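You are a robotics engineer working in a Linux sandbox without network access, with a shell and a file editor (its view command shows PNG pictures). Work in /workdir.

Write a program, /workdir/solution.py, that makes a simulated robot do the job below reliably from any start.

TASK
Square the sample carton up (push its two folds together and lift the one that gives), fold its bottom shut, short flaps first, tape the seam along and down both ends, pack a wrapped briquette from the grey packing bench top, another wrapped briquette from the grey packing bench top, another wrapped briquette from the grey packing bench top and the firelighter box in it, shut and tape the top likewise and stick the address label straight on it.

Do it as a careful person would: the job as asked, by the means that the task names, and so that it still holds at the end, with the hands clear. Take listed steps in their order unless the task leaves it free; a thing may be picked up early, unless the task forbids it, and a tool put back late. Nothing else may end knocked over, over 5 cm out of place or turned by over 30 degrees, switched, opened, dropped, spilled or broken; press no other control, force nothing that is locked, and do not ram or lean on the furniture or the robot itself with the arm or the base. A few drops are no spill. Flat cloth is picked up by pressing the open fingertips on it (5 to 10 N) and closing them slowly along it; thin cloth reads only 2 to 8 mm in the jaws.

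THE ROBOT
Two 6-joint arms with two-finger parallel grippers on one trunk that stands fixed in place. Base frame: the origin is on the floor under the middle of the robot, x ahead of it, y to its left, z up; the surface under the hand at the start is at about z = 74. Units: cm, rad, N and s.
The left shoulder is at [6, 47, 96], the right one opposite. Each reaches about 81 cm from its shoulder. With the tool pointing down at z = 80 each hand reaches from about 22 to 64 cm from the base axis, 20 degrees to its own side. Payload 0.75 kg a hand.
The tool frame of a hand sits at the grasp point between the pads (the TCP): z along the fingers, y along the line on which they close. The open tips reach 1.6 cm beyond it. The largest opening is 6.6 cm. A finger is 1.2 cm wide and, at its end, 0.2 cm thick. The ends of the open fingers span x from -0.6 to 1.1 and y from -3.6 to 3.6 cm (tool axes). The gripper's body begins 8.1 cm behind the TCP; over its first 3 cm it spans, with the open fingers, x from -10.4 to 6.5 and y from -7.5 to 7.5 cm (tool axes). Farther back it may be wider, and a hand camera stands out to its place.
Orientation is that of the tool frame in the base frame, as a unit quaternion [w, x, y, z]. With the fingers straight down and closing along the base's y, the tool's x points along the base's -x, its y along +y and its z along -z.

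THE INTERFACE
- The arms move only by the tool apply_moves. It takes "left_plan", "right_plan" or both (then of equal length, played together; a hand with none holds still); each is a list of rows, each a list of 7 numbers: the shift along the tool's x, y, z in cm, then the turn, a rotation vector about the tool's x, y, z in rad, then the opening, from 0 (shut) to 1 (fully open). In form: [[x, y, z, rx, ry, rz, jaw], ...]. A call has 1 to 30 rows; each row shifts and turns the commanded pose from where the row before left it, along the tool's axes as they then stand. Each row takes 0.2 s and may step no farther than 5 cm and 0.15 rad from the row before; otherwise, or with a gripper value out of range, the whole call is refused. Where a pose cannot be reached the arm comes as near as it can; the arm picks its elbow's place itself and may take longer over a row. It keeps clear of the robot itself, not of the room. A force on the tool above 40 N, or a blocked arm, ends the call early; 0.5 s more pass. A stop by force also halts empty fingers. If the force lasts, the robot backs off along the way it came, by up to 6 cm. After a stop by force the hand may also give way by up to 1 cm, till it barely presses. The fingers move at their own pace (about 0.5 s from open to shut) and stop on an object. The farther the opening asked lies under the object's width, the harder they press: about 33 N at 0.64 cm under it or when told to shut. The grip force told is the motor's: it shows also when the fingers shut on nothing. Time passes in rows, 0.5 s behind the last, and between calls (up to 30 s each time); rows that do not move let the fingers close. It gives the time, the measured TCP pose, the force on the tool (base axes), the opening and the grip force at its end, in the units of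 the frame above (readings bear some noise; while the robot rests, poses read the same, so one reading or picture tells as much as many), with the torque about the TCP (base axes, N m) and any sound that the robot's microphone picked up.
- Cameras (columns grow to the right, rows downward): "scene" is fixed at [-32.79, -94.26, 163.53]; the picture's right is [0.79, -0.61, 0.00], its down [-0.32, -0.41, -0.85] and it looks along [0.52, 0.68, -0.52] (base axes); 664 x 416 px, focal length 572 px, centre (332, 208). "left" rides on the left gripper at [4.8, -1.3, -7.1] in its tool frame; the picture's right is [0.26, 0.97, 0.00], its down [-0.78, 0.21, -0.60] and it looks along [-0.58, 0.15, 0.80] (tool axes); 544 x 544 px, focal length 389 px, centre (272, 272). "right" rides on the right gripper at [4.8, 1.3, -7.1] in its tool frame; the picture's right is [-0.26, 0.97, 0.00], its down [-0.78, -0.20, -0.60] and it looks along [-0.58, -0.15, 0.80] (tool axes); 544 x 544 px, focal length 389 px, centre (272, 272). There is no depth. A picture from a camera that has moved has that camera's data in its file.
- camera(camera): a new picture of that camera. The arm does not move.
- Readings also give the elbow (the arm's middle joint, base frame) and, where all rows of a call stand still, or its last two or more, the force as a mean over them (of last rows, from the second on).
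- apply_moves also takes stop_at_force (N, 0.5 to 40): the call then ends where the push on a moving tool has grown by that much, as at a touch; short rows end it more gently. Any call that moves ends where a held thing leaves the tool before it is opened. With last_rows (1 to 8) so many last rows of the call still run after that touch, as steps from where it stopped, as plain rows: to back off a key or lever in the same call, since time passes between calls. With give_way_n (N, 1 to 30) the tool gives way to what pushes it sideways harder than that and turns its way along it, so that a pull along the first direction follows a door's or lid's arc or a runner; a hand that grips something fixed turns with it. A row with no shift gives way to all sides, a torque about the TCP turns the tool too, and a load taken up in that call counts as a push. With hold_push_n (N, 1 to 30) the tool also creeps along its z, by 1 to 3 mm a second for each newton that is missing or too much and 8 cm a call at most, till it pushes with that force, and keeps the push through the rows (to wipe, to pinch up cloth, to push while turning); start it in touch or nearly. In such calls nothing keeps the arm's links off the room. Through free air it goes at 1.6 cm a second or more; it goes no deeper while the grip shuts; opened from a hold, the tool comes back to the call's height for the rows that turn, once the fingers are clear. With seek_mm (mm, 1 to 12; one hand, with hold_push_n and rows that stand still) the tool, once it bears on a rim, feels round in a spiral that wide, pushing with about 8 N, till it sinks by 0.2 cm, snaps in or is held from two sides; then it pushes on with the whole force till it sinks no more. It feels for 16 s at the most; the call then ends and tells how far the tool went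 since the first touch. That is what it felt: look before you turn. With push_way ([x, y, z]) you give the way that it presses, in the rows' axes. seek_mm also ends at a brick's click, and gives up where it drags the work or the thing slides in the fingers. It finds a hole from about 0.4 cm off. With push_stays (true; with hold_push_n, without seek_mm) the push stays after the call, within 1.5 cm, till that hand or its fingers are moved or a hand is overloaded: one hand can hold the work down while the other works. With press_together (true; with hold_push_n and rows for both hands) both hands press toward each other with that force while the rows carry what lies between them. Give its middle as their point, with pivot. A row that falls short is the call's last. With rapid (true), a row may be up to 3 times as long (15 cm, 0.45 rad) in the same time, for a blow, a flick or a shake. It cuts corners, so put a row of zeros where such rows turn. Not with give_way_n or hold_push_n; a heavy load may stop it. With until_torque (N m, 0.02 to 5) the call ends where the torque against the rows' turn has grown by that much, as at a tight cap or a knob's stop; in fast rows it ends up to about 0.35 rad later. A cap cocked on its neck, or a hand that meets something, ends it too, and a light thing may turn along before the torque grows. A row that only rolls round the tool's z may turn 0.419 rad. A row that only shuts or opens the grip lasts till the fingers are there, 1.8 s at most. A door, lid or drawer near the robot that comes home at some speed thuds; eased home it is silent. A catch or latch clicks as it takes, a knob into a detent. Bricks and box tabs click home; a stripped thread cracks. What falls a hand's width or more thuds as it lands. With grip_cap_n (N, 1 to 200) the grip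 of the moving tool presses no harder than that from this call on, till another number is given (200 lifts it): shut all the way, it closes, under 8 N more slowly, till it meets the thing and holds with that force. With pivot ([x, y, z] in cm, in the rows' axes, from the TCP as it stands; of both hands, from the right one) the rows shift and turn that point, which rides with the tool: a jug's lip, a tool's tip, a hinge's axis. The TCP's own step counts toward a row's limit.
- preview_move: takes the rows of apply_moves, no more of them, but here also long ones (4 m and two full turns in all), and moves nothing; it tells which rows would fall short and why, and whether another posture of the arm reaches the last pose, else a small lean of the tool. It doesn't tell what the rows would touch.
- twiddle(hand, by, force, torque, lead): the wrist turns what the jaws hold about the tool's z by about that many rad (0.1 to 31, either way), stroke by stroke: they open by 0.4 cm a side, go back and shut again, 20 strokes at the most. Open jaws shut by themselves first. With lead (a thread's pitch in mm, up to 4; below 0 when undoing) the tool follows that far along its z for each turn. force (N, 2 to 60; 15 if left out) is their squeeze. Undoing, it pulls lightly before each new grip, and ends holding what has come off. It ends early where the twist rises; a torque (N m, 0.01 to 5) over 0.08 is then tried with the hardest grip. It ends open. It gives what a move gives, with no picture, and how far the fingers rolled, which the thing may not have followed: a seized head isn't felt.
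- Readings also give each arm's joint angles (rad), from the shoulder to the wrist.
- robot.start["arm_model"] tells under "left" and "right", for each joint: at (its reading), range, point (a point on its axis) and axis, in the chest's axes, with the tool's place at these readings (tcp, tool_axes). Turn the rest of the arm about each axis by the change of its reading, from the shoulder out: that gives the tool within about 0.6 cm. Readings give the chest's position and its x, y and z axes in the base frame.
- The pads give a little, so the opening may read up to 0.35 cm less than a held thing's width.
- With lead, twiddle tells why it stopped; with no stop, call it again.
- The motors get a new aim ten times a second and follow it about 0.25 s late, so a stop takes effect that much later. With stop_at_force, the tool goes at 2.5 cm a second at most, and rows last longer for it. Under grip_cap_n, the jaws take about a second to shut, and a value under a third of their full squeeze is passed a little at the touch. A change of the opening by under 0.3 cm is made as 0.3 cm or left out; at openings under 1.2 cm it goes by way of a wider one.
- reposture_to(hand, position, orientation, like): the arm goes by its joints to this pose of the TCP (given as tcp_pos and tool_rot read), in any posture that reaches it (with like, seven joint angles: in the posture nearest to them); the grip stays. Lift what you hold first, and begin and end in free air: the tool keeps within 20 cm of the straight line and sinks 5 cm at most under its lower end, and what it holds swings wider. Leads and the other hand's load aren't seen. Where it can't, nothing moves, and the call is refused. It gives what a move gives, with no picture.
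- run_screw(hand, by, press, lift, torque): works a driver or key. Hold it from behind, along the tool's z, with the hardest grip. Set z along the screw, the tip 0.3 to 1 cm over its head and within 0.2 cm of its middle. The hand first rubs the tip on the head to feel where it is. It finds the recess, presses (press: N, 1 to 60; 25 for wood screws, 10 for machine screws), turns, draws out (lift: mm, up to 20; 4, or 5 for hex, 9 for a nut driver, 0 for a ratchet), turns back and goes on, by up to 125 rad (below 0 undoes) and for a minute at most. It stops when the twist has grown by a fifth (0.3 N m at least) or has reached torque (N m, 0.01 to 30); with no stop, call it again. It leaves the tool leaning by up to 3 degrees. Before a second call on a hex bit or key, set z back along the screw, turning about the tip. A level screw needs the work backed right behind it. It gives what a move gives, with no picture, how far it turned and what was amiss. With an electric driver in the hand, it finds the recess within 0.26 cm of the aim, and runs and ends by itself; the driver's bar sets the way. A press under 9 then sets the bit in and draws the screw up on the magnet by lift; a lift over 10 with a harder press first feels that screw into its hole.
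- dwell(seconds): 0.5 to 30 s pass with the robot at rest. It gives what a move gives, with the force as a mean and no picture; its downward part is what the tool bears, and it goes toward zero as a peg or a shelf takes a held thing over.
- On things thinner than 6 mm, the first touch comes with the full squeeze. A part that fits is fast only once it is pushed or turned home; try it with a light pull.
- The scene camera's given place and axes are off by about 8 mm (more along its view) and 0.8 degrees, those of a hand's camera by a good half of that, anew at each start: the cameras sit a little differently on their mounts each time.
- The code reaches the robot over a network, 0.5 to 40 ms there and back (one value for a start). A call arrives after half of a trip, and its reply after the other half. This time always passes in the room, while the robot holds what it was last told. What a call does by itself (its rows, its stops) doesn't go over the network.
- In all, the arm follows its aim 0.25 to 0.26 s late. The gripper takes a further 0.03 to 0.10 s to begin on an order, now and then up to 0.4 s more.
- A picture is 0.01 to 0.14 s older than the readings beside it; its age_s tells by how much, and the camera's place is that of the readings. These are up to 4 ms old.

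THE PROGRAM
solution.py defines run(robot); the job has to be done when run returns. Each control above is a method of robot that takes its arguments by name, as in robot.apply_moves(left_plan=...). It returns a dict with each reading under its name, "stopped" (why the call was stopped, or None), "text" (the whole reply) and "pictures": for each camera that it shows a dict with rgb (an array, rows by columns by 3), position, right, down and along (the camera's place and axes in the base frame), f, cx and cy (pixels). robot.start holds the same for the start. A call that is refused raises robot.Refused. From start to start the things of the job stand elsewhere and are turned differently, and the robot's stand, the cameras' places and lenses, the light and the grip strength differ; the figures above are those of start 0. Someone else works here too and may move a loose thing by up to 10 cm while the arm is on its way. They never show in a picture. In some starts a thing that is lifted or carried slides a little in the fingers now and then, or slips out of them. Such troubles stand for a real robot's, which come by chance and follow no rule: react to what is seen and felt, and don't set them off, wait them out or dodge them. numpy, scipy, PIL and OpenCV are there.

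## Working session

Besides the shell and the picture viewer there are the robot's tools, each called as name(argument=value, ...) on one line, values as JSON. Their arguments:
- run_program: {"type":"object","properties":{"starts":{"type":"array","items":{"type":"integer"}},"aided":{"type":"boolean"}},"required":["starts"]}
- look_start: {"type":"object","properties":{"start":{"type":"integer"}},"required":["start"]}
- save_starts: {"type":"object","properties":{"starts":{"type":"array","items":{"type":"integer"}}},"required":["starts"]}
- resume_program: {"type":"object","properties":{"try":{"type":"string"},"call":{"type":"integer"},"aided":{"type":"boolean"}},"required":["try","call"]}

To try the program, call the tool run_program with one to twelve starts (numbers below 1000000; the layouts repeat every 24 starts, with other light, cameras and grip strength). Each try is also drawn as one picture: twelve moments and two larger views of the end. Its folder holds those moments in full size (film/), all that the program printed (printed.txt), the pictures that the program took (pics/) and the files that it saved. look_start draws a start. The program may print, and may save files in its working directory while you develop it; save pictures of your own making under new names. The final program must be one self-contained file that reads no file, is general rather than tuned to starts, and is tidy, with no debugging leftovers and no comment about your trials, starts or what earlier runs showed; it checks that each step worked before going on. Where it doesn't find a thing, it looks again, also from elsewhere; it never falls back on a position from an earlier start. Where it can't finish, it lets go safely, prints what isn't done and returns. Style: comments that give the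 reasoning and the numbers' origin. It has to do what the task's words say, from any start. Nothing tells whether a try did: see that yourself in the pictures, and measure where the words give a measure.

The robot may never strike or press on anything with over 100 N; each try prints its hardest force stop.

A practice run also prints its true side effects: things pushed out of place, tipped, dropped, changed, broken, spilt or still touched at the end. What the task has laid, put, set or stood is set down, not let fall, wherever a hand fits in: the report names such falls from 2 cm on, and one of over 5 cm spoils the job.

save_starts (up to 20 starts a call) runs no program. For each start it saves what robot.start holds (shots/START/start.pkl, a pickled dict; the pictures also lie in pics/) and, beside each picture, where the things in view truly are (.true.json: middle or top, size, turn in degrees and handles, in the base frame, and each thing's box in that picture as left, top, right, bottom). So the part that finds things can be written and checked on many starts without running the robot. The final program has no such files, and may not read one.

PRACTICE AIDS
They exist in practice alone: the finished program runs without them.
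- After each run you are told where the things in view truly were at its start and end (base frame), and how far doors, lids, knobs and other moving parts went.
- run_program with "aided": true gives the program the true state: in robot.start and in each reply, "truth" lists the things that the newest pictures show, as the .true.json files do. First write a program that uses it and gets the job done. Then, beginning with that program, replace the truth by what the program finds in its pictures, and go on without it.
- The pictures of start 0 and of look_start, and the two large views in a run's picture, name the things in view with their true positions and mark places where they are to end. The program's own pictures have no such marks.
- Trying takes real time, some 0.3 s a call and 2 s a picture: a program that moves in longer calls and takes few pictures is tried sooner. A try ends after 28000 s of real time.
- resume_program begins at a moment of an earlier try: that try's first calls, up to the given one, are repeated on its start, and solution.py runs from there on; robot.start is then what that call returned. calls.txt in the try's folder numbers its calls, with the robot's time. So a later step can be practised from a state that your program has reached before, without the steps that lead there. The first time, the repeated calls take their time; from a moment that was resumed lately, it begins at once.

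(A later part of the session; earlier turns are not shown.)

```bash
cd /workdir && ./tr 97 | cut -c1-200
```

```text
## start144
  !! #387  < open_top stand>
turn the carton over and open its top: the carton does not stand where it was set.
  #420 carton [35.0 24.0 66.0] 93 [0 0 0 0] sh 0.27 err [-10.6 4.3 -8.4 1.2] true 87 [0 1 2 1] TILT -0.61
  !! #420  < open_top stand see_carton see_carton>
turn the carton over and open its top: the carton is not to be made out.
  #434 carton [35.0 24.0 66.0] 93 [0 0 0 0] sh 0.26 err [-10.6 4.3 -8.4 1.2] true 87 [0 1 2 1] TILT -0.61
  !! #434  < open_top stand see_carton see_carton>
  #448 carton [35.0 24.0 66.0] 93 [0 0 0 0] sh 0.20 err [-10.6 4.3 -8.4 1.2] true 87 [0 1 2 1] TILT -0.61
  !! #448  < open_top stand see_carton see_carton>
GAVE UP
END 457 1042.6
## start145
  #729 LABEL [-0.2 3.0 0.7]
  #744 LABEL [-0.1 3.0 0.4]
END 751 1751.9
## start146
  #749 LABEL [-0.8 3.2 0.6]
  #764 LABEL [-0.6 3.2 0.3]
END 771 1786.2
## start149
  #721 LABEL [-0.1 2.7 -0.5]
  #736 LABEL [-0.1 2.6 -0.5]
END 743 1762.7
## start151
  !! #351  < open_top stand>
turn the carton over and open its top: the carton does not stand where it was set.
  !! #373  < open_top stand>
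  #796 LABEL [-0.1 2.8 -0.4]
  #811 LABEL [-0.0 2.7 -0.3]
END 818 1869.2
## start153
  !! #312  < return_gun put follow begin travel play>
put the tape gun back: stopped in row 8 (left hand): the held thing left the tool; the commanded pose is now the measured one.
  NO ROOM turn the carton over [(20, -40, 40), (-20, -40, 28)]  l/38: r/38: robot r37 s17 -1.2;
  !! #373  < open_top stand turning_ways choose_pair >
turn the carton over and open its top: there is no room to turn the carton over.
  !! #383  < open_top stand turning_ways choose_pair >
  !! #713  < tack take_gun begin travel play>
tack the top shut: stopped in row 8 (left hand): the held thing left the tool; the commanded pose is now the measured one.
  #859 LABEL [-0.0 2.8 -0.1]
  #879 LABEL [0.1 2.8 -0.4]
END 886 1976.7
## start154
  !! #476  < pack shift pick>
pack the firelighter box: the firelighter box is no longer where it was.
  !! #698  < return_gun put follow go go play>
put the tape gun back: stopped in row 1 (left hand): the held thing left the tool; the commanded pose is now the measured one.
  NO ROOM grasp the tape gun [-8]  l/4: carton r3 s5 -0.5;
  !! #713  < return_gun pick_gun gun_hold >
put the tape gun back: there is no room to grasp the tape gun.
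  !! #770  < label lay_label go go play call call _answer>
stick the label on: the controller broke the call off; the robot may have moved.
  #787 LABEL [-0.1 2.9 0.1]
  #790 LABEL [-0.1 2.9 0.1]
  #810 LABEL [-0.1 2.9 0.1]
END 817 1835.5
## start156
  #782 LABEL [-0.6 2.7 0.5]
  #803 LABEL [-0.1 2.7 -0.2]
END 810 1834.2
## start159
  #716 LABEL [0.0 3.2 0.5]
  #738 LABEL [0.2 3.3 0.3]
END 745 1720.6
## start161
  !! #476  < pack pick>
pack the firelighter box: the firelighter box is no longer where it was.
  #731 LABEL [-0.2 3.0 0.1]
  #746 LABEL [-0.1 2.9 0.0]
END 753 1766.1
## start163
  #716 LABEL [-0.2 2.7 0.6]
  #732 LABEL [-0.0 2.7 0.4]
END 739 1694.9
## start165
  !! #203  < fold_long>
fold the bottom's long flaps: a long flap has not folded.
  !! #319  < return_gun put follow begin travel play>
put the tape gun back: stopped in row 24 (left hand): the held thing left the tool; the commanded pose is now the measured one.
  NO ROOM roll the tape gun over [3, 1, 1, 0]  l/19: joint2 r0 -6.0;
  !! #328  < return_gun see_gun roll_gun plan >
put the tape gun back: there is no room to roll the tape gun over.
  !! #336  < return_gun see_gun roll_gun plan >
  !! #344  < return_gun see_gun roll_gun plan >
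  NO ROOM turn the carton over [(20, -40, 40), (20, -40, 28)]  l/39: r/39: wrist -0.8; robot r16 s12 0.5;
  !! #360  < open_top stand turning_ways choose_pair >
turn the carton over and open its top: there is no room to turn the carton over.
  !! #681  < tack take_gun pick_gun see_gun roll_gun plan >
tack the top shut: there is no room to roll the tape gun over.
  !! #695  < tack take_gun pick_gun see_gun roll_gun plan >
  !! #709  < tack take_gun pick_gun see_gun roll_gun plan >
  !! #723  < tack take_gun pick_gun see_gun roll_gun plan >
GAVE UP
  !! #731  < return_gun see_gun roll_gun plan >
gun: there is no room to roll the tape gun over.
  !! #739  < return_gun see_gun roll_gun plan >
  !! #747  < return_gun see_gun roll_gun plan >
  !! #755  < return_gun see_gun roll_gun plan >
END 761 1596.3
```

```bash
cd /workdir; for s in 144 151 153; do echo "## $s"; grep " carton \[" runs/097_start$s/out.txt | sed -n '/ 8[0-9] \[\| 9[0-9] \[/p' | head -4 | cut -c1-130; sed -n '/== 7/,/== 8/p' runs/097_start$s/out.txt | grep -v "reposture\|Trying" | cut -c1-150 | head -14; done; echo; sed -n '/#319/,/== 8/p' runs/097_start165/out.txt | grep -v "reposture\|Trying" | cut -c1-150; cat tmp/tt.py
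```

```text
## 144
  #145 carton [34.0 27.7 87.5] 88 [0 0 0 0] sh 0.89 err [-0.5 -0.1 -0.1 -0.1] true 88 [0 0 0 0]
  #151 carton [34.0 27.7 87.6] 88 [0 0 0 0] sh 0.90 err [-0.5 -0.1 -0.1 -0.1] true 88 [nan 0 0 0]
  #163 carton [34.8 24.1 63.8] 93 [0 2 3 -2] sh 0.83 err [-0.5 -0.2 0.0 -0.5] true 91 [0 0 0 -0]
  #174 carton [34.9 24.6 60.3] 88 [-0 47 -1 54] sh 0.86 err [-0.5 -0.0 0.0 0.3] true 87 [-2 55 -2 47]
== 7 turn the carton over and open its top @360 t=849.9
  #366 carton [34.0 23.4 75.8] 89 [90 89 90 81] sh 0.76 err [-0.6 -0.1 0.0 -0.0] true 87 [90 98 90 98]
  #387 carton [34.6 24.4 64.3] 93 [90 90 90 81] sh 0.70 err [-0.5 -0.0 7.4 0.3] true 87 [90 95 90 95]
  !! #387  < wrapped open_top stand>
  #401 carton [34.6 24.5 64.3] 93 [90 92 90 87] sh 0.73 err [-0.5 0.0 7.4 0.3] true 87 [90 95 90 95]
  #420 carton [35.0 24.0 66.0] 93 [0 0 0 0] sh 0.27 err [-10.6 4.3 -8.4 1.2] true 87 [0 1 2 1] TILT -0.61
  !! #420  < wrapped open_top stand see_carton see_carton>
  #434 carton [35.0 24.0 66.0] 93 [0 0 0 0] sh 0.26 err [-10.6 4.3 -8.4 1.2] true 87 [0 1 2 1] TILT -0.61
  !! #434  < wrapped open_top stand see_carton see_carton>
  #448 carton [35.0 24.0 66.0] 93 [0 0 0 0] sh 0.20 err [-10.6 4.3 -8.4 1.2] true 87 [0 1 2 1] TILT -0.61
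  !! #448  < wrapped open_top stand see_carton see_carton>
GAVE UP
  #453 tape gun [38.9 66.7 21.3] err [-0.5 0.1 0.3]
END 457 1042.6
## 151
  #144 carton [33.8 28.9 86.4] 88 [0 0 0 0] sh 0.85 err [0.0 0.2 -0.1 -0.2] true 88 [0 0 0 0]
  #150 carton [33.9 28.9 86.5] 87 [0 0 0 0] sh 0.77 err [0.0 0.2 -0.1 0.0] true 88 [nan 0 0 0]
  #162 carton [34.9 22.3 68.3] 93 [2 2 0 1] sh 0.80 err [0.0 0.2 0.0 0.1] true 90 [0 0 0 -0]
  #173 carton [35.1 22.6 65.3] 89 [2 56 -0 54] sh 0.81 err [0.1 0.1 0.0 0.1] true 88 [-0 55 -0 50]
== 7 turn the carton over and open its top @331 t=752.9
  #337 carton [33.6 21.7 68.5] 90 [90 85 90 83] sh 0.78 err [0.1 0.2 0.0 -0.3] true 88 [90 97 90 97]
  #351 carton [34.1 22.6 67.3] 91 [90 86 90 83] sh 0.70 err [0.1 0.3 7.4 0.3] true 88 [90 94 90 94]
  !! #351  < wrapped open_top stand>
  #359 carton [34.1 22.6 67.0] 91 [90 87 90 84] sh 0.75 err [0.1 0.3 7.4 -0.0] true 88 [nan 94 90 94]
  #373 carton [34.1 22.5 70.8] 90 [90 87 90 84] sh 0.82 err [0.1 0.2 0.0 0.0] true 88 [90 94 90 94]
  !! #373  < wrapped open_top stand>
  #381 carton [34.0 22.5 70.7] 90 [90 87 90 83] sh 0.83 err [0.1 0.1 0.0 -0.1] true 88 [90 94 90 94]
  #402 carton [34.3 22.2 67.4] 90 [1 1 2 1] sh 0.66 err [-0.1 -0.0 0.0 0.3] true 88 [0 2 1 1]
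  #432 carton [34.4 22.4 67.7] 90 [-45 6 2 -1] sh 0.66 err [-0.0 0.2 0.0 0.4] true 88 [-43 2 2 1]
== 8 pack the first briquette @432 t=965.8
## 153
  #139 carton [33.1 30.8 78.7] 88 [0 0 0 0] sh 0.81 err [-0.5 0.4 -0.1 0.3] true 88 [0 0 0 1]
  #145 carton [33.0 30.8 78.7] 88 [0 0 0 0] sh 0.84 err [-0.6 0.4 -0.1 0.4] true 88 [nan nan 0 1]
  #157 carton [34.8 26.0 74.4] 88 [-2 2 1 0] sh 0.83 err [-0.4 0.4 0.0 -0.0] true 87 [-1 0 0 0]
  #167 carton [35.2 26.4 74.3] 88 [-2 57 -1 44] sh 0.85 err [-0.5 0.4 0.0 0.3] true 87 [-2 55 -2 42]
== 7 turn the carton over and open its top @365 t=809.8
  #371 carton [30.5 17.1 71.7] 87 [90 85 90 89] sh 0.73 err [-0.5 0.4 0.0 0.8] true 88 [90 96 90 97]
  NO ROOM turn the carton over [(20, -40, 40), (-20, -40, 28)]  l/38: r/38: robot r37 s17 -1.2;
  !! #373  < wrapped open_top stand turning_ways choose_pair choose choose>
  #381 carton [30.5 17.1 71.7] 87 [90 85 90 90] sh 0.72 err [-0.5 0.4 0.0 0.8] true 88 [90 96 90 97]
  NO ROOM turn the carton over [(20, -40, 40), (-20, -40, 28)]  l/38: r/38: robot r37 s17 -1.2;
  !! #383  < wrapped open_top stand turning_ways choose_pair choose choose>
  #391 carton [30.5 17.1 71.7] 87 [90 85 90 91] sh 0.70 err [-0.5 0.4 0.0 0.8] true 88 [90 96 90 97]
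   turn the carton over [(20, -40, 40), (-20, -40, 28)] -1.2  l/38: r/38: robot r37 s17 -1.2;
#397 l [39.  40.4 80. ] d [-0.6 -1.6  0.1] r0.6 F [-3. -0.  1.] g 6.58  {'right hand out of reach, approached as far as the arm can': "row 25 (row 25:
#397 r [29.1 11.4 79.7] d [0.5 2.7 0.5] r0.8 F [-0.  1.  1.] g 6.61  {'right hand out of reach, approached as far as the arm can': "row 25 (row 25: th
#399 l [39.  40.4 80. ] d [-0.   0.   0.1] r0.4 F [-4. -0.  1.] g 6.58  {'right hand out of reach, approached as far as the arm can': "row 1 (row 1: t
#399 r [29.1 11.4 79.7] d [0.5 2.7 0.5] r0.8 F [-0.  1.  0.] g 6.61  {'right hand out of reach, approached as far as the arm can': "row 1 (row 1: the 
#402 r [33.4  4.6 96.6] d [  2.7   4.7 -10.5] r44.5 F [ 1.  3. -3.] g 6.61  {'right hand out of reach, approached as far as the arm can': "row 3 (row 

#319 l [50.3 67.9 85. ] d [0.6 0.4 0.8] r3.0 F [ 2.  1. -0.] g 0.0 stopped in row 24 (left hand): the held thing left the tool; the commanded pose is 
  !! #319  < wrapped return_gun put follow begin travel play>
  NO ROOM roll the tape gun over [3, 1, 1, 0]  l/19: joint2 r0 -6.0;
  !! #328  < wrapped return_gun see_gun roll_gun plan choose choose>
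  NO ROOM roll the tape gun over [3, 1, 1, 0]  l/19: joint2 r0 -6.0;
  !! #336  < wrapped return_gun see_gun roll_gun plan choose choose>
  NO ROOM roll the tape gun over [3, 1, 1, 0]  l/19: joint2 r0 -6.0;
  !! #344  < wrapped return_gun see_gun roll_gun plan choose choose>
  #352 carton [34.5 20.7 66.3] 90 [90 86 90 82] sh 0.78 err [0.2 -0.0 0.0 0.1] true 88 [90 98 91 98]
== 7 turn the carton over and open its top @352 t=753.8
  #358 carton [34.5 20.8 66.3] 90 [90 87 90 81] sh 0.79 err [0.2 0.0 0.0 0.1] true 88 [90 98 91 98]
  NO ROOM turn the carton over [(20, -40, 40), (20, -40, 28)]  l/39: r/39: wrist -0.8; robot r16 s12 0.5;
  !! #360  < wrapped open_top stand turning_ways choose_pair choose choose>
  #368 carton [34.5 20.8 66.4] 90 [90 87 90 82] sh 0.78 err [0.2 0.0 0.0 0.3] true 88 [90 98 91 98]
   turn the carton over [(20, -40, 40), (20, -40, 28)] -0.7  l/39: r/39: wrist -0.7; robot r16 s12 0.6;
  #388 carton [34.5 21.3 68.2] 89 [1 -1 2 4] sh 0.70 err [0.1 -0.0 0.0 0.4] true 88 [0 0 1 -0]
  #418 carton [34.6 21.3 68.5] 89 [-45 -1 2 4] sh 0.67 err [0.1 0.0 0.0 0.5] true 88 [-43 0 1 -0]
== 8 pack the first briquette @418 t=871.8
exec(open('/workdir/d2.py').read())
a=sys.argv[1].split(':');L=load(a[0],a[1]);lo,hi=map(int,sys.argv[2].split('-'))
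for p in L['pics']:
    if lo<=p['n']<=hi: print(p['n'],p['cam'][0],*[f"{f1(t['centre'])} {t['yaw']:.0f} {t.get('tilt','')}|" for t in p['truth'] or [] if sys.argv[3] in t['name']])
```

```bash
cd /workdir && wc -l src2/* && cat exp/o.py && ./tr 97 144 && ./tr 97 151
```

```text
   128 src2/a_geom.py
   179 src2/b_arm.py
   316 src2/c_bot.py
    72 src2/d_things.py
   202 src2/e_view.py
   253 src2/f_find.py
   153 src2/g_look.py
   205 src2/h_ways.py
   139 src2/i_hand.py
   681 src2/j_job.py
    71 src2/z_dev.py
  2399 total
ATTEMPTS=4
## start144
  !! #387  < open_top stand>
turn the carton over and open its top: the carton does not stand where it was set.
  #420 carton [35.0 24.0 66.0] 93 [0 0 0 0] sh 0.27 err [-10.6 4.3 -8.4 1.2] true 87 [0 1 2 1] TILT -0.61
  !! #420  < open_top stand see_carton see_carton>
turn the carton over and open its top: the carton is not to be made out.
  #434 carton [35.0 24.0 66.0] 93 [0 0 0 0] sh 0.26 err [-10.6 4.3 -8.4 1.2] true 87 [0 1 2 1] TILT -0.61
  !! #434  < open_top stand see_carton see_carton>
  #448 carton [35.0 24.0 66.0] 93 [0 0 0 0] sh 0.20 err [-10.6 4.3 -8.4 1.2] true 87 [0 1 2 1] TILT -0.61
  !! #448  < open_top stand see_carton see_carton>
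GAVE UP
END 457 1042.6
## start151
  !! #351  < open_top stand>
turn the carton over and open its top: the carton does not stand where it was set.
  !! #373  < open_top stand>
  #796 LABEL [-0.1 2.8 -0.4]
  #811 LABEL [-0.0 2.7 -0.3]
END 818 1869.2
```

```bash
cd /workdir && cat src2/g_look.py
```

```text
# ----------------------------------------------------------------------------------------------
# Looking for the things
# ----------------------------------------------------------------------------------------------

def camera_pose(picture):
    return Pose(picture["position"], axes(picture["along"], x=picture["right"]))


class Looker(Mover):
    def __init__(self, robot):
        super().__init__(robot)
        self.things = {}  # the poses of the loose things on the bench
        self.front = self.usable = None  # the bench's front edge, and its free part on the map
        self.carton = None
        self.carton_was = []  # what else the carton may be like, if the last move of it failed

    def shoot(self, hand):
        arm, other = self.arms[hand], OTHER[hand]
        picture = self.robot.camera(camera=hand)["pictures"][hand]
        # The picture's own pose is newer than the last move's readings.
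        read = camera_pose(picture) @ arm.mount.inv()
        q = Arm(hand).solve(read.p[None], read.R[None], self.joints(hand)[3])[0]
        return View(picture, arm, q, self.opening(hand), self.hull(other, self.joints(other)))

    def viewpoint(self, hand, at, eye, roll):
        """The open hand's pose that shows `at` above the picture's middle, clear of the fingers."""
        arm = self.arms[hand]
        sight = axes(arm.camera.z - .2 * arm.camera.y, x=X)
        R = axes(at - eye, x=unit(arm.shoulder - eye) - Z) @ about(Z, roll) @ sight.T
        return {hand: [Aim(placed(R, arm.camera.p, eye), OPEN)]}

    def look(self, hand, at, eye):
        """A picture of a place from `eye`, or from as near to that as there is room."""
        easy = vec(28, 25 * self.arms[hand].side, 114)

        def way(part, roll):
            return self.viewpoint(hand, at, eye + part * (easy - eye), roll)

        options = itertools.product((0, .15, .3, .5, .75, 1), (0, 35, -35, 70, -70))
        self.begin(way(*self.choose("look", options, way, enough=2.5)))
        self.wait(.5)
        return self.shoot(hand)

    def overview(self, x=37):
        """Pictures of the whole bench from above."""
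        return [self.look(hand, vec(x, y, BENCH), vec(x - 9, eye, 115))
                for hand, y, eye in (("left", 62, 53), ("left", 34, 35), ("left", 8, 14),
                                     ("right", 0, -7), ("right", -20, -24), ("right", -40, -41))]

    def circle(self, hand, at):
        """Pictures of a place from seven postures that differ as much as the room allows."""
        postures, chosen, views = [], [self.arms[hand].q], []
        self.park(OTHER[hand])
        for eye in self.random.uniform((19, -30, 98), (55, 60, 122), (600, 3)):
            if 27 < norm(eye - at) < 55 and unit(eye - at)[2] > .5:
                room, paths = self.rate(self.viewpoint(hand, at, eye, self.random.uniform(-150, 150)), 3)
                postures += list(paths[hand]) if room > 3 else []
        for _ in range(min(7, len(postures))):
            apart = norm((np.array(postures)[:, None] - chosen) * vec(2, 2, 2, 1, 1.5, .6))
            chosen.append(postures[apart.min(1).argmax()])
        del chosen[0]
        while chosen:
            with contextlib.suppress(Trouble):  # one posture less does no harm
                self.travel(hand, chosen.pop(norm(chosen - self.arms[hand].q).argmin()))
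                self.wait(.5)
                views.append(self.shoot(hand))
        return views

    def survey(self):
        """Calibrate the arms on the flat carton, and find everything."""
        # Till more is known, keep above all that may stand on the bench and before the leaflet.
        self.world["room"] = [block(Pose(), (x, y, 0), (150, 150, z)) for x, y, z in
                              ((0, -150, 88), (56, -150, 102), (75, -150, 200), (-50, 68, 200))]
        for hand in HANDS:
            if self.arms[hand].mount is None:
                mount = self.where(hand).inv() @ camera_pose(self.robot.start["pictures"][hand])
                self.arms[hand].mount = self.arms[hand].camera = mount
        for hand in HANDS:
            self.settle(hand)
        self.park("right")
        views = self.overview(37 + self.random.uniform(-2, 2))
        for arm in self.arms.values():  # the bench makes up the bluer half of these pictures
            tones = np.hstack([view.tones()[:2, view.free > 0] for view in views if view.arm is arm])
            arm.cast = np.median(tones[:, tones[0] < np.median(tones[0])], axis=1)
        guess = find_flat_carton(views)
        for hand in HANDS[::-1]:
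            views += self.circle(hand, vec(guess[0], guess[1], BENCH))
        self.note_carton(calibrate(list(self.arms.values()), views, guess))
        self.front, self.usable, fixed = find_room(views)
        self.world.update(fixed)
        for name in KINDS:
            self.note(name, KINDS[name].find(views, self.free_cells(name)))
        for name in KINDS:
            if name not in self.things:
                self.seek(name)

    def note(self, name, pose):
        """Record where a thing lies on the bench, or with None that it is not there."""
        self.things.pop(name, None)
        self.world.pop(name, None)
        if pose is not None:
            self.things[name], self.world[name] = pose, KINDS[name].blocks(pose)

    def note_carton(self, carton, *instead):
        self.carton, self.carton_was, self.world["carton"] = carton, list(instead), carton.panels()

    def boxes(self, *but):
        return [box for name, boxes in self.world.items() if name not in ("bench", *but) for box in boxes]

    def free_cells(self, name, distance=1.5):
        return self.usable & away_from(self.boxes(name), distance)

    def seek(self, name):
        """Look for a thing all over the bench, then from other places."""
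        for x in (40, 32):
            self.note(name, KINDS[name].find(self.overview(x), self.free_cells(name)))
            if name in self.things:
                return
        raise Trouble(f"the {name} is not to be seen")

    def see(self, name, hand):
        """Look at a thing again: it may have rolled, or someone may have moved it."""
        for height, radius in ((27, 13), (41, 24)) if name in self.things else ():
            p = self.things[name].p
            view = self.look(hand, p, p + height * Z + 8 * unit(self.arms[hand].shoulder - p))
            pose = KINDS[name].find([view], self.free_cells(name) & (norm((MAP - p)[..., :2]) < radius))
            if pose is not None:
                return self.note(name, pose)
        return self.seek(name)

    def see_carton(self):
        """Look at the carton from both ends, and from higher up if it is not as expected."""
        lid, views, guesses = self.carton.lid, [], [self.carton] + self.carton_was
        busy = [hand for hand, arm in self.arms.items() if len(arm.load) or arm.push.any()]

        def refit(guess):
            return fit_carton(views, swing_flaps(views, fit_carton(views, guess)[0]))

        for enough, *eyes in ((.7, (-28, -6, 17), (24, 11, 19)), (.5, (-26, 4, 30), (8, 14, 34))):
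            views += [self.look(hand, self.carton.pose.p, lid @ eye + 12 * (self.carton.skew < 9) * Z)
                      for hand, eye in zip(HANDS[::-1], eyes) if hand not in busy]
            for view in views:  # the wooden bench has the colour of card
                view.leave_out_right_of(MAP[self.usable, 1].min())
            fits = [refit(guess) for guess in guesses]
            if max(share for _, share in fits) < .7:
                fits += [refit(place_carton(views, guess)) for guess in guesses]
            carton, share = max(fits, key=lambda found: found[1])
            if share > enough:
                self.note_carton(carton)
                return views
        raise Trouble("the carton is not to be made out")
```

```bash
cd /workdir && cat src2/j_job.py
```

```text
# ----------------------------------------------------------------------------------------------
# The job, step by step. Each step begins from what is seen, so that it can be tried again.
# ----------------------------------------------------------------------------------------------

def apart(a, b):
    """How far two poses of the carton are apart: the shift plus the swing of its ends."""
    return norm((a.p - b.p)[:2]) + 15 * norm(a.x - b.x)


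def turns(start, goal):
    return norm(goal.x - start.x) > .05


def sliding(start, goal, count=9):
    """Poses along the carton's straight way over the bench."""
    turn = bearing(goal.x) - bearing(start.x)
    return [Pose(start.p + t * (goal.p - start.p), about(Z, t * turn) @ start.R)
            for t in np.linspace(0, 1, count)]


ATTEMPTS = 5
SQUARING_LEANS = [(12,), (20,), (28,), (40,)]  # the flatter, the farther the right hand reaches


class Job(Handler):
    def __init__(self, robot):
        super().__init__(robot)
        self.spot = None  # where the carton stands to be folded, taped and packed
        self.gun_home = None
        self.packed = []
        self.label_taken = False
        self.laying = None  # while a hand has the label: that hand, and its way onto the carton

    # -- making room

    def standing(self, up, spot=None):
        """The carton's pose at the work spot. Bottom up, it stands on its open top flaps."""
        spot = spot or self.spot
        return Pose(spot.p + (LID if up == TOP else LONG_HINGE + FLAP) * Z, axes(up * Z, x=spot.x))

    def choose_spot(self):
        """The work spot. At its best the seam points at the right shoulder, since that arm is stiff
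        only lengthwise."""
        best, fixed = flat((37, 19), 63), self.boxes("carton", "robot", *GOODS)
        swing = vec(*itertools.product(range(-12, 13, 2), range(-14, 15, 2), (3, 7)))

        def worth(spot):
            plate = (spot @ (-28, 4.5, 0))[0] - PLATE  # where the gun's roll comes at the near end
            reach = [most - norm((spot.p - self.arms[hand].shoulder)[:2])  # for folding the flaps
                     for hand, most in zip(HANDS, (44.5, 78.5))]
            return min(plate, *reach, box_distance(spot @ swing, fixed).min(), 3) - .02 * apart(spot, best)

        self.spot = max((flat((x, y), degrees) for x in range(max(34, int(self.front) + 10), 42)
                         for y in range(10, 29) for degrees in range(63, 73, 3)), key=worth)

    def flat_room(self, poses):
        """The room round the flat carton at each pose. It passes under the robot's plate."""
        points = vec(*itertools.product(np.linspace(-18.5, 18.5, 11), [0], np.linspace(-12.7, 12.7, 9)))
        return box_distance(np.array([pose @ points for pose in poses]),
                            self.boxes("carton", "robot", *GOODS)).min(1)

    def slides(self, start, goal):
        room = self.flat_room(sliding(start, goal))
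        return room.min() > min(room[0] - .1, .8)

    def squaring_room(self, pose, beat):
        carton = self.carton.at(pose)
        room = box_distance(carton.skewed(90).points(), self.boxes("carton", *GOODS)).min() - .7
        if room > beat:
            most, how = self.roomiest(SQUARING_LEANS, functools.partial(squaring_ways, carton), 1,
                                      beat, touch=("bench",), ignore=("carton", *GOODS))
            room = min(room, most, 0 if how == SQUARING_LEANS[-1] else 9)  # that is a last resort
        return room

    def squaring_route(self):
        """Poses from where the flat carton lies to the nearest place where it can be squared."""
        now = self.carton.pose
        # From these bearings both hands can take it on from there.
        bearings = [b for b in (bearing(now.x), 67, 74, 81, 88) if 58 < b < 98]
        room = self.squaring_room(now, -1) if bearing(now.x) in bearings else -1
        most, best = (room + .9, [now]) if room > -.4 else (-.3, None)
        places = [flat_carton(*place).pose for place in itertools.product(
            range(max(33, int(self.front) + 9), 40), range(11, 35), bearings)]
        # Before it is turned it may be slid off what is in its way, into the right hand's reach.
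        vias = [now] + [Pose((x, y, now.p[2]), now.R) for x in range(29, 45, 3) for y in range(14, 41, 3)]
        vias = [via for via in vias if norm((via @ (-15, 0, -10) - self.arms["right"].shoulder)[:2]) < 69]
        for place in sorted(places, key=lambda place: apart(place, now)):
            if most >= 1.3:
                break
            if self.flat_room([place])[0] < .8 or (room := self.squaring_room(place, most)) <= most:
                continue
            for via in sorted(vias if turns(now, place) else [now],
                              key=lambda via: 2 * apart(via, now) + apart(via, place)):
                if self.slides(via, place) and self.slides(now, via):
                    most, best = room + .2, [now, place] if apart(via, now) < 1.5 else [now, via, place]
                    break
        return best

    def clear(self, keep_out):
        """Move the goods out of the given boxes."""
        for name in sorted(GOODS, key=lambda name: self.things[name].p[1]):
            spheres = KINDS[name].spheres
            if (box_distance(self.things[name] @ spheres[:, :3], keep_out) < spheres[:, 3]).any():
                self.see(name, self.nearer_hand(name))
                self.shift(name, self.places(name, self.things[name].p, keep_out))

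    def drag(self, goal):
        """Slide the flat carton under the fingertips, as far as they get in one go.

        Turning it takes both hands, far apart.
        """
        now = self.carton.pose

        def way(hand, along, across, degrees, roll):
            spot = along * self.arms[hand].side, .9, across
            points = [pose @ spot for pose in sliding(now, goal, 5)]
            how = bearing(points[2] - self.arms[hand].shoulder), degrees, roll
            pull = 3 * unit(points[-1] - points[0])  # against the bench's friction
            return [poke(points[0] + 4 * Z, *how), poke(points[0], *how), poke(points[0], *how, -8 * Z),
                    *[poke(p, *how, pull - 8 * Z) for p in points], poke(points[-1], *how, -8 * Z),
                    poke(points[-1], *how), poke(points[-1] + 4 * Z, *how)]

        def options(*alongs):
            return itertools.product(alongs, (0, -5, 5, -10, 10), (10, 25, 40), (0, 90, -90))

        try:
            if turns(now, goal):
                hows = self.choose_pair("turn the carton", options(15), way, .7, poke=("carton", "bench"))
                ways = {hand: way(hand, *hows[hand]) for hand in HANDS}
            else:
                ways = self.plan("slide the carton", options(0, 5), lambda *how: {"left": way("left", *how)},
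                                 .7, poke=("carton", "bench"))
        except Trouble:
            if apart(now, goal) < 5:
                raise
            return self.drag(sliding(now, goal)[5])
        self.begin(ways)
        self.note_carton(*map(self.carton.at, sliding(goal, now, 4)))
        self.go(step=.7, **{hand: way[1:-3] for hand, way in ways.items()})
        # The soft arms stop short; aiming beyond by as much again brings them there.
        self.go(step=.7, **{hand: [Aim(way[-4].pose + np.clip(self.lag(hand), -1, 1) * vec(1.5, 1.5, 0), 0,
                                       way[-4].push[:3])] * 3 + way[-3:] for hand, way in ways.items()})

    def make_room(self):
        self.gun_home = self.gun_home or self.things["tape gun"]
        self.choose_spot()
        for _ in range(6):
            self.see_carton()
            route = self.squaring_route()
            if not route and norm(self.things["tape gun"].p - self.gun_home.p) < 4:
                self.pick_gun(aside=8)  # it goes back to its own place after its first use
                self.put("left", self.held["left"][2])
                route = self.squaring_route()
            if not route:
                raise Trouble("there is no place to square the carton")
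            swept = sum(map(sliding, route, route[1:]), route)
            self.clear([block(pose, (-20, -1, -14), (20, 9, 14)) for pose in swept]
                       + [block(route[-1], (-24, -1, -6), (28, 9, 6)),  # for the squaring hands
                          block(self.spot, (-14, -15, 0), (14, 15, 9)),
                          block(self.spot, (-19, -5, 0), (19, 5, 9)),  # for the cameras, as it is turned
                          block(self.gun_home, (-9, -9, -3), (25, 11, 3))])
            if len(route) == 1:
                return
            self.drag(route[1])
        raise Trouble("the flat carton does not slide to its place")

    # -- the carton

    def square(self):
        self.see_carton()
        if self.carton.skew < 80:
            before = self.carton
            ways = self.plan("square the carton", SQUARING_LEANS, functools.partial(squaring_ways, before),
                             1, -.6, touch=("bench",), ignore=("carton",))
            self.begin(ways)
            self.note_carton(*[before.skewed(skew) for skew in (88, 60, 30, 2)])
            self.go(step=.8, rest=15, **{hand: way[1:-5] for hand, way in ways.items()})
            self.go(step=.8, **{hand: way[-5:] for hand, way in ways.items()})
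            self.see_carton()
        if self.carton.skew < 80:
            raise Trouble("the carton does not stay square")

    def turning_ways(self, carton, up):
        if carton.up == up:
            degrees, options = 0, [(90 - 90 * up + askew, slope, slope) for askew in (0, 30, -30, 55, -55)
                                   for slope in (30, 20, 45)]
        elif carton.up:
            degrees, options = -180, itertools.product((20, 0, 45, -20), (-40, -25), (40, 28, 50))
        else:  # fingertips that stand askew to the creases keep the open tube from racking
            degrees, options = 90, itertools.product((-45, -60, -120, -90), (35, 20, 50), (20, 5, -20))
        way = functools.partial(turning_way, carton, self.standing(up), degrees)
        both = self.choose_pair("turn the carton over", options, way, need=-.5, ignore=("carton",))
        return {hand: way(hand, *both[hand]) for hand in HANDS}

    def stand(self, up):
        """See that the carton stands at the work spot with this end up."""
        self.see_carton()
        if self.carton.up != up or apart(self.carton.pose, self.spot) > 3:
            self.recover()
            ways = self.turning_ways(self.carton, up)
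            self.begin(ways)
            self.note_carton(self.carton.at(self.standing(up)), self.carton)
            self.go(step=1, **{hand: way[1:] for hand, way in ways.items()})
            self.see_carton()
        if self.carton.up != up or apart(self.carton.pose, self.spot) > 5:
            raise Trouble("the carton does not stand where it was set")

    def bend(self, flaps, degrees):
        """Note the angle that some upper flaps should now have."""
        carton = copy.deepcopy(self.carton)
        carton.flaps[carton.up][list(flaps)] = degrees
        self.note_carton(carton)

    def fold_short(self, end):
        """Fold the short flaps in and crease them: if they spring back to under 79 degrees, their
        sides bar the long flaps. Only a bend to 135 degrees, held for a while, or more does that."""
        def way(hand, *how):
            return short_flap_way(self.carton, 1 if hand == "left" else 3, *how)

        self.stand(end)
        options = itertools.product((125, 117, 109, 102), (135, -135, 110, -110))
        hows = self.choose_pair("fold the short flaps", options, way, 1, -1, ignore=("carton",))
        self.follow({hand: way(hand, *hows[hand]) for hand in HANDS}, step=.7)
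        self.bend((1, 3), 54)
        self.see_carton()
        if min(self.carton.flaps[end][1::2]) < 30:
            raise Trouble("a short flap has stayed up")
        for i in (1, 3):
            self.crease(i)

    def crease(self, i):
        # The empty carton's flaps are pinched right against their walls. Over the goods they dip
        # only so far, and are held there instead.
        empty = self.carton.up == BOTTOM
        stages = [(.5, 7, OPEN), (.5, 3.5, OPEN), (1.5, 1.5, OPEN)]
        stages += ([(1.5, -3.8, OPEN), (.8, -3.8, 3), (.15, -3.8, 0)] if empty else
                   [(1.5, -2, OPEN), (-.2, -3.7, OPEN)])
        ways = self.plan("crease a flap", [(1,), (-1,)],
                         lambda way_round: {"left": crease_way(self.carton, i, way_round, stages)},
                         need=-.5, ignore=("carton",))
        self.follow(ways, step=.7, rest=4)
        for seconds in (1,) if empty else (20, 20):
            self.wait(seconds)
        self.go(step=.7, left=ways["left"][-2:0:-1] + ways["left"][1::-1])
        self.bend([i], 84)

    def long_flaps(self):
        """The numbers of the long flaps: the one toward the robot, then the far one."""
        return (2, 0) if self.carton.pose.y @ self.carton.lid.y > 0 else (0, 2)

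    def backing(self, i):
        """The right hand's way that sets its fingertips against a long wall."""
        wall, lid = self.carton.flap(self.carton.up, i, 0), self.carton.lid

        def ways(along, depth, turn, degrees, roll):
            toward = bearing(lid.x) + turn * np.sign(wall.y @ lid.y)
            return {"right": [poke(wall @ (0, -.8 - out, -depth) + along * lid.x, toward, degrees, roll,
                                   force * wall.y) for out, force in ((1.8, 0), (0, .1))]}

        options = itertools.product((-5.5, -7.5, -9.3), (2, 1), (35, 50, 25, 15), (55, 70, 45, 35), (90, -90))
        return self.plan("back the carton", options, ways, .1, -1, poke=("carton",))["right"]

    def holding_down(self, i):
        """The right hand's way that presses the empty carton on the bench by an upright long flap."""
        return self.plan("hold the carton down", itertools.product((42, 47, 52, 58), (5.8, 6.3), (0, 180)),
                         lambda *how: {"right": pinch_way(self.carton, i, *how)},
                         .5, -1, touch=("carton",))["right"]

    def swing_long(self, i, goal, seconds, steady):
        """The left hand swings a long flap to `goal` degrees, the right going the way `steady` first.

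        The crease takes 6 to 9 N, under which the arms give way by centimetres. So the force is
        sent along with each aim, and corrected by how far the hand lags.
        """
        carton, way, across = self.carton, np.sign(goal), self.carton.lid.y
        options = itertools.product((0, 20, -20, 35, -35, 50, -50), (0, 180))
        how = self.choose("fold a long flap", options,
                          lambda *how: {"left": hook_way(carton, i, goal, *how), "right": steady[-1]},
                          .7, -1.5, touch=("carton",))
        whole = hook_way(carton, i, goal, *how)
        self.follow({"right": steady}, step=.7)
        self.follow({"left": whole[:3]})
        self.bend([i], .58 * goal)
        aim, extra, more, done, first = whole[2], np.zeros(3), 0, 0, carton.flaps[carton.up][i]
< truncated lines 287-365 >
...d = self.gun_home, gun.z[2] < -.5
        degrees, slope = (-97, .22) if flipped else (-58 * np.sign(gun.y[2]), 0)

        def ways(along, way_round, part, aside):
            R = lean(way_round * heading(bearing(gun.x)), 0)
            hold = Aim(gun.inv() @ Pose(gun @ (along, 0, 0) + .7 * Z, R), 5)
            turn = (bearing(home.x) - bearing(gun.x) + 180) % 360 - 180
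            way = tipping_way(gun, hold, degrees, part * (home.p - gun.p) + aside * Y, part * turn, slope)
            off = way[-1] + (8 + along) * way_round * way[-1].x if flipped else way[-1].back(6)
            return {"left": grasp_way(gun, hold) + way[1:] + [off]}

        options = itertools.product((3, 0), (-1, 1), (1, .5, 0), (0, -4, 4, 8))
        way = self.plan("roll the tape gun over", options, ways, .4, -.5,
                        ignore=("tape gun",), touch=("bench",))["left"]
        self.begin({"left": way})
        self.go(rest=2, left=way[1])
        self.grip("left", 0)
        self.go(step=1, turn=.05, left=way[2:-1])
        self.grip("left", 3 if flipped else 5)
        self.go(step=1, left=way[-1])
        self.note("tape gun", way[-2] @ way[1].pose.inv() @ gun)

    def see_gun(self):
        for _ in range(4 * self.gun_fell):
            p = self.things["tape gun"] @ (7, 0, 0)
            views = [self.look("left", p, p + eye) for eye in ((-10, -8, 38), (-14, 8, 34))]
            merit, _, gun = max((kind.likeliest(views, self.free_cells("tape gun", 0))
                                 for kind in FALLEN_GUNS), key=lambda match: match[0])
            if merit < .8:
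                break
            self.note("tape gun", gun)
            self.gun_fell = gun.z[2] < .5
            if not self.gun_fell:
                break
            self.roll_gun(gun)
        self.see("tape gun", "left")

    def pick_gun(self, aside=0):
        """Take the gun up, to be laid down later at its own place or so far to the left of it."""
        self.see_gun()
        self.pick("left", "tape gun", self.gun_hold(self.things["tape gun"]))
        place = self.gun_home + aside * Y
        self.held["left"] = "tape gun", self.gun_hold(place), place

    def return_gun(self):
        """See that the gun lies at its own place, even if it has slipped on the way."""
        for _ in range(3):
            if "left" in self.held:
                self.put("left", self.held["left"][2])
            self.see_gun()
            if apart(self.things["tape gun"], self.gun_home) < 3.5:
                return
            self.pick_gun()
        raise Trouble("the tape gun does not come to lie at its place")

    def take_gun(self, legs):
        """Hold the gun over the seam. Gives its pose in the hand, as the other hand's camera sees it."""
        if "left" not in self.held:
            self.pick_gun()
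        lid, in_hand = self.carton.lid, GUN_HOLD.pose.inv()
        self.begin({"left": gun_way(lid, in_hand, sum(legs, READY) + AWAY)})
        self.go(left=gun_way(lid, in_hand, READY))
        view = self.look("right", lid @ (10, 0, 16), lid @ (-26, -3, 17))
        self.check_hold("left")
        view.mask(load=False)
        in_hand = fit_held_gun(view, self.where("left"), in_hand)
        if not in_hand:
            self.gun_swings = True
            raise Trouble("the tape gun has turned in the fingers")
        self.burden("left", "tape gun", Aim(in_hand.inv()))
        return in_hand

    def roll_tape(self, in_hand, legs):
        lid, pressing = self.carton.lid, ()

        def roll(*track, rest=0, times=1):
            track = [(*point[:3], *np.multiply(times, point[3:])) for point in track]
            self.go(step=.7, rest=rest, left=gun_way(lid, in_hand, track))
            self.check_hold("left")

        def drop():
            """How far the roller is under its aim. Pressing on a wall twists the gun and pries a
            weak grip open; the roller then sinks by 11 times what the pads part."""
            return self.lag("left")[2] + 11 * (self.opening("left") - TAPE_GUN.width)

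        for leg in legs:
            (along, up, *how), least = leg[0], 1.5 if pressing and drop() > 1.2 else 1
            for times in (least, least + .4, 2.2):  # tape that has stuck is heard to unroll
                if times > least:
                    roll(leg[0], *pressing, times=0)
                roll(*pressing * 2, leg[0], times=times)
                if not pressing or "rip" in self.heard:
                    break
            if up < 0:  # the tape tears if it leaves the wall over 2 cm before the edge
                roll((along, up + np.clip(drop() - .6, 0, 2.2), *how), times=times)
            roll(*leg[1:], rest=2)
            # The hand's lag tells where the card really is, and 1 cm makes 4 N.
            pressing, normal = leg[-1:], lid.x if leg[-1][1] else Z
            lid = lid - normal * np.clip(self.lag("left") @ normal, -.8, .8)
        roll((END, -4, *pressing[0][2:]))
        # Too low, the tape roll would meet the carton's edge before the blade cuts.
        up = min(TAIL + drop(), -4)
        roll((END, up, *pressing[0][2:]))
        # Tilting the gun back brings its blade onto the tape, at about 42 degrees.
        for tilt in range(53, 30, -3):
            roll((END, up, tilt, -3, 0))
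            if "snap" in self.heard:
                break
        roll(*AWAY, rest=3)
        self.go(step=1, right=[self.aim("right") + up * Z - back * lid.x
                               for up, back in ((0, 0), (1.5, 0), (6, 2.5))])

    def tack(self, end):
        """One hand cannot hold the flaps shut and keep out of the gun's lane as well. So a first
        piece of tape, over the seam's far half, holds them for the long one."""
        self.stand(end)
        in_hand = self.take_gun(TACK)
        self.hold_seam()
        self.roll_tape(in_hand, TACK)
        self.see_carton()
        if min(self.carton.flaps[end][::2]) < 80:
            raise Trouble("the tape does not hold the flaps")

    def tape(self, end):
        self.stand(end)
        in_hand = self.take_gun(STRIP)
        self.hold_side()
        self.roll_tape(in_hand, STRIP)
        self.attempt("put the tape gun back", self.return_gun)
        views, lid = self.see_carton(), self.carton.lid
        for aside in (0, 6, None):  # a finger may hide an end
            if taped(views, lid):
                return
            if aside is not None:
                views += [self.look(hand, lid @ (14 * side, aside, -7), lid @ (25 * side, 7 * side, 15))
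                          for hand, side in zip(HANDS, (1, -1))]
        raise Trouble("the tape is not all along the seam and down both ends")

    # -- packing

    def pack(self, n):
        """Only the left hand reaches into the carton; the right lays out for it what is too far."""
        waiting = [name for name in (GOODS[:3] if n < 3 else GOODS) if name not in self.packed]
        name = max(waiting, key=lambda name: self.things[name].p[1] if name in self.things else -99)
        self.stand(TOP)
        for fallen in waiting:  # what slipped from the hand over the carton has landed in it
            if fallen in self.things and (abs(self.carton.lid.inv() @ self.things[fallen].p) < (10, 6, 11)).all():
                self.note(fallen, None)
                return self.packed.append(fallen)
        ways = functools.partial(packing_ways, self.carton.lid, n)
        # Inside the carton the gripper's mount has to lean out over a long wall.
        rooms = [self.roomiest([(hold, 90), (hold, -90)], ways, 1, -.3, poke=("bench", "carton"))
                 for hold in all_holds(name, ((20, 3), (15, 2.5), (20, 2.5), (15, 2)), [0])]
        options = [option for _, option in sorted(rooms, key=lambda found: -found[0]) if option]

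        def first_fit(pose):
            return next((option for option in options if self.fits("left", name, pose, option[0])), None)

        self.see(name, self.nearer_hand(name))
        if not first_fit(self.things[name]):
            self.shift(name, (place for place in self.places(name, vec(29, 0, 0), [])
                                         if first_fit(place - .7 * Y) and first_fit(place + .7 * Y)))
            self.see(name, "left")
        if not first_fit(self.things[name]):
            raise Trouble(f"the left hand cannot take the {name}")
        hold, way_round = first_fit(self.things[name])
        way = ways(hold, way_round)["left"]
        self.pick("left", name, hold)
        self.begin({"left": way})
        for aim in way[1:]:
            self.go(step=1, turn=.05, left=aim)
            if self.lag("left")[2] < -.7:  # it has come to rest on something that has rolled there
                break
        self.check_hold("left")
        self.packed.append(name)
        self.let_go("left", .8)
        self.go(step=1, left=[self.aim("left").back(4), way[0].pose])
        self.note_carton(self.carton)

    # -- the label

    def labelling_ways(self):
        """A hand, and its ways to peel the label off and to lay it on; None if there is no room."""
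        label, lid = self.things["label"], self.carton.lid
        for swing, hand, way_round in itertools.product((0, 20, -20, 35, -35), HANDS[::-1], (-1, 1)):
            peeling = peeling_way(label, way_round, swing)
            if self.rate({hand: peeling}, touch=("label",))[0] > .3:
                # The leaflet shows it lengthwise on one long flap; this keeps 1 cm to the edge.
                for turn, across in itertools.product((0, 180), (3, -3)):
                    laying = laying_way(lid @ flat((0, across), turn, 0), way_round, swing)
                    if self.rate({hand: laying}, touch=("carton",))[0] > .2:
                        return hand, peeling, laying
        return None

    def push_aside(self):
        """Push the shut carton along its seam till it no longer stands before the label."""
        carton, lid = self.carton, self.carton.lid
        for off in range(6, 21, 2):
            self.note_carton(carton.moved((off - 1) * lid.x, 0))
            if self.labelling_ways():
                break
        self.note_carton(carton)

        def ways(hand, degrees):
            return {hand: [Aim(placed(lean(lid.x, degrees), TOE, lid @ (on - LENGTH / 2, 0, up)), OPEN)
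                           for on, up in ((-2.5, 2), (-2.5, -5), (off, -5), (off - 3, -5), (off - 3, 2))]}

        pushing = self.plan("push the carton aside", itertools.product(HANDS, (25, 40)), ways, .5,
                            ignore=("carton",))
        self.begin(pushing)
        self.note_carton(carton.moved(off * lid.x, 0), carton)
        self.go(step=.7, **{hand: way[1:] for hand, way in pushing.items()})
        self.see_carton()

    def peel_label(self):
        self.see("label", self.nearer_hand("label"))
        if not self.labelling_ways():
            self.push_aside()
        if not self.labelling_ways():
            raise Trouble("there is no room to take the label")
        hand, way, laying = self.labelling_ways()
        self.begin({hand: way})
        self.go(step=.7, rest=2, **{hand: way[1]})
        self.grip(hand, 0)
        self.burden(hand, "label", Aim(self.things["label"].inv() @ way[1].pose))
        self.laying, self.label_taken = (hand, laying), True
        self.go(step=.5, **{hand: way[2:]})

    def lay_label(self):
        hand, way = self.laying
        self.begin({hand: way})
        self.go(step=.5, rest=2, **{hand: way[1:-3]})
        self.burden(hand)
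        self.laying = None
        self.go(rest=3, **{hand: way[-3]})
        self.go(step=.5, **{hand: way[-2:]})

    def stuck_label(self):
        """The label's pose on the carton, or None if it is not there."""
        lid, views = self.carton.lid, []
        for eye in ((0, 8, 25), (8, 3, 31)):
            views.append(self.look("left", lid.p, lid @ eye))
            label = STUCK_LABEL.find(views, norm((MAP - lid.p)[..., :2]) < 8)
            if label:
                return label
        return None

    def label(self):
        self.see_carton()
        if not (self.laying or self.label_taken and self.stuck_label()):
            self.peel_label()
        if self.laying:
            self.lay_label()
        label = self.stuck_label()
        if not label:
            raise Trouble("the label is not to be seen on the carton")
        self.press_on(label)

    def check_label(self):
        self.see_carton()
        label = self.stuck_label()
        if not label or abs(label.x @ self.carton.lid.y) > sin(8):
            raise Trouble("the label does not lie straight on the carton")

    def press_on(self, label):
        def ways(turn):
            return {"left": [Aim(placed(lean(turn * label.x, 0), BALL, label @ (along, 0, up)), gap, -force * Z)
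                             for along, gap in ((0, 0), (0, 5.4), (2.3, 2), (4.6, 5.4), (-2.3, 2), (-4.6, 5.4))
                             for up, force in ((2.5, 0), (.5, 0), (.5, 12), (.5, 12), (.5, 12), (.5, 0), (2.5, 0))]}

        self.follow(self.plan("press the label on", [(1,), (-1,)], ways, touch=("carton",)), step=.7)

    # -- the whole

    def steps(self):
        def shut(end, name):
            return [(f"fold the {name}'s short flaps", self.fold_short, end),
                    (f"fold the {name}'s long flaps", self.fold_long, end),
                    (f"tack the {name} shut", self.tack, end), (f"tape the {name}", self.tape, end)]

        return [("find the things", self.survey), ("make room", self.make_room),
                ("square the carton", self.square), *shut(BOTTOM, "bottom"),
                ("turn the carton over and open its top", self.open_top),
                *[(f"pack the {name}", self.pack, n) for n, name in enumerate(GOODS)],
                *shut(TOP, "top"), ("stick the label on", self.label),
                ("have it straight", self.check_label)]

    def finish(self):
        self.recover()
        for hand in HANDS:
            self.park(hand)

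    def attempt(self, what, step, *args):
        for failures in range(ATTEMPTS):
            self.slack = min(.4 * failures, 1)  # the hull is about that much larger than the hand
            try:
                step(*args)
                return True
            except (Trouble, self.robot.Refused) as trouble:
                print(f"Trying to {what}: {trouble}.")
                with contextlib.suppress(Trouble, self.robot.Refused):
                    self.recover()
        return False


def run(robot):
    job = Job(robot)
    steps = job.steps()
    while steps and job.attempt(*steps[0]):
        del steps[0]
    tidying = [("put the tape gun back", job.return_gun)] if job.gun_home else []
    tidying.append(("get the hands clear", job.finish))
    steps += [step for step in tidying if not job.attempt(*step)]
    if steps:
        print("Not done: " + "; ".join(step[0] for step in steps) + ".")
    else:
        print("The carton is packed, taped and labelled.")
```

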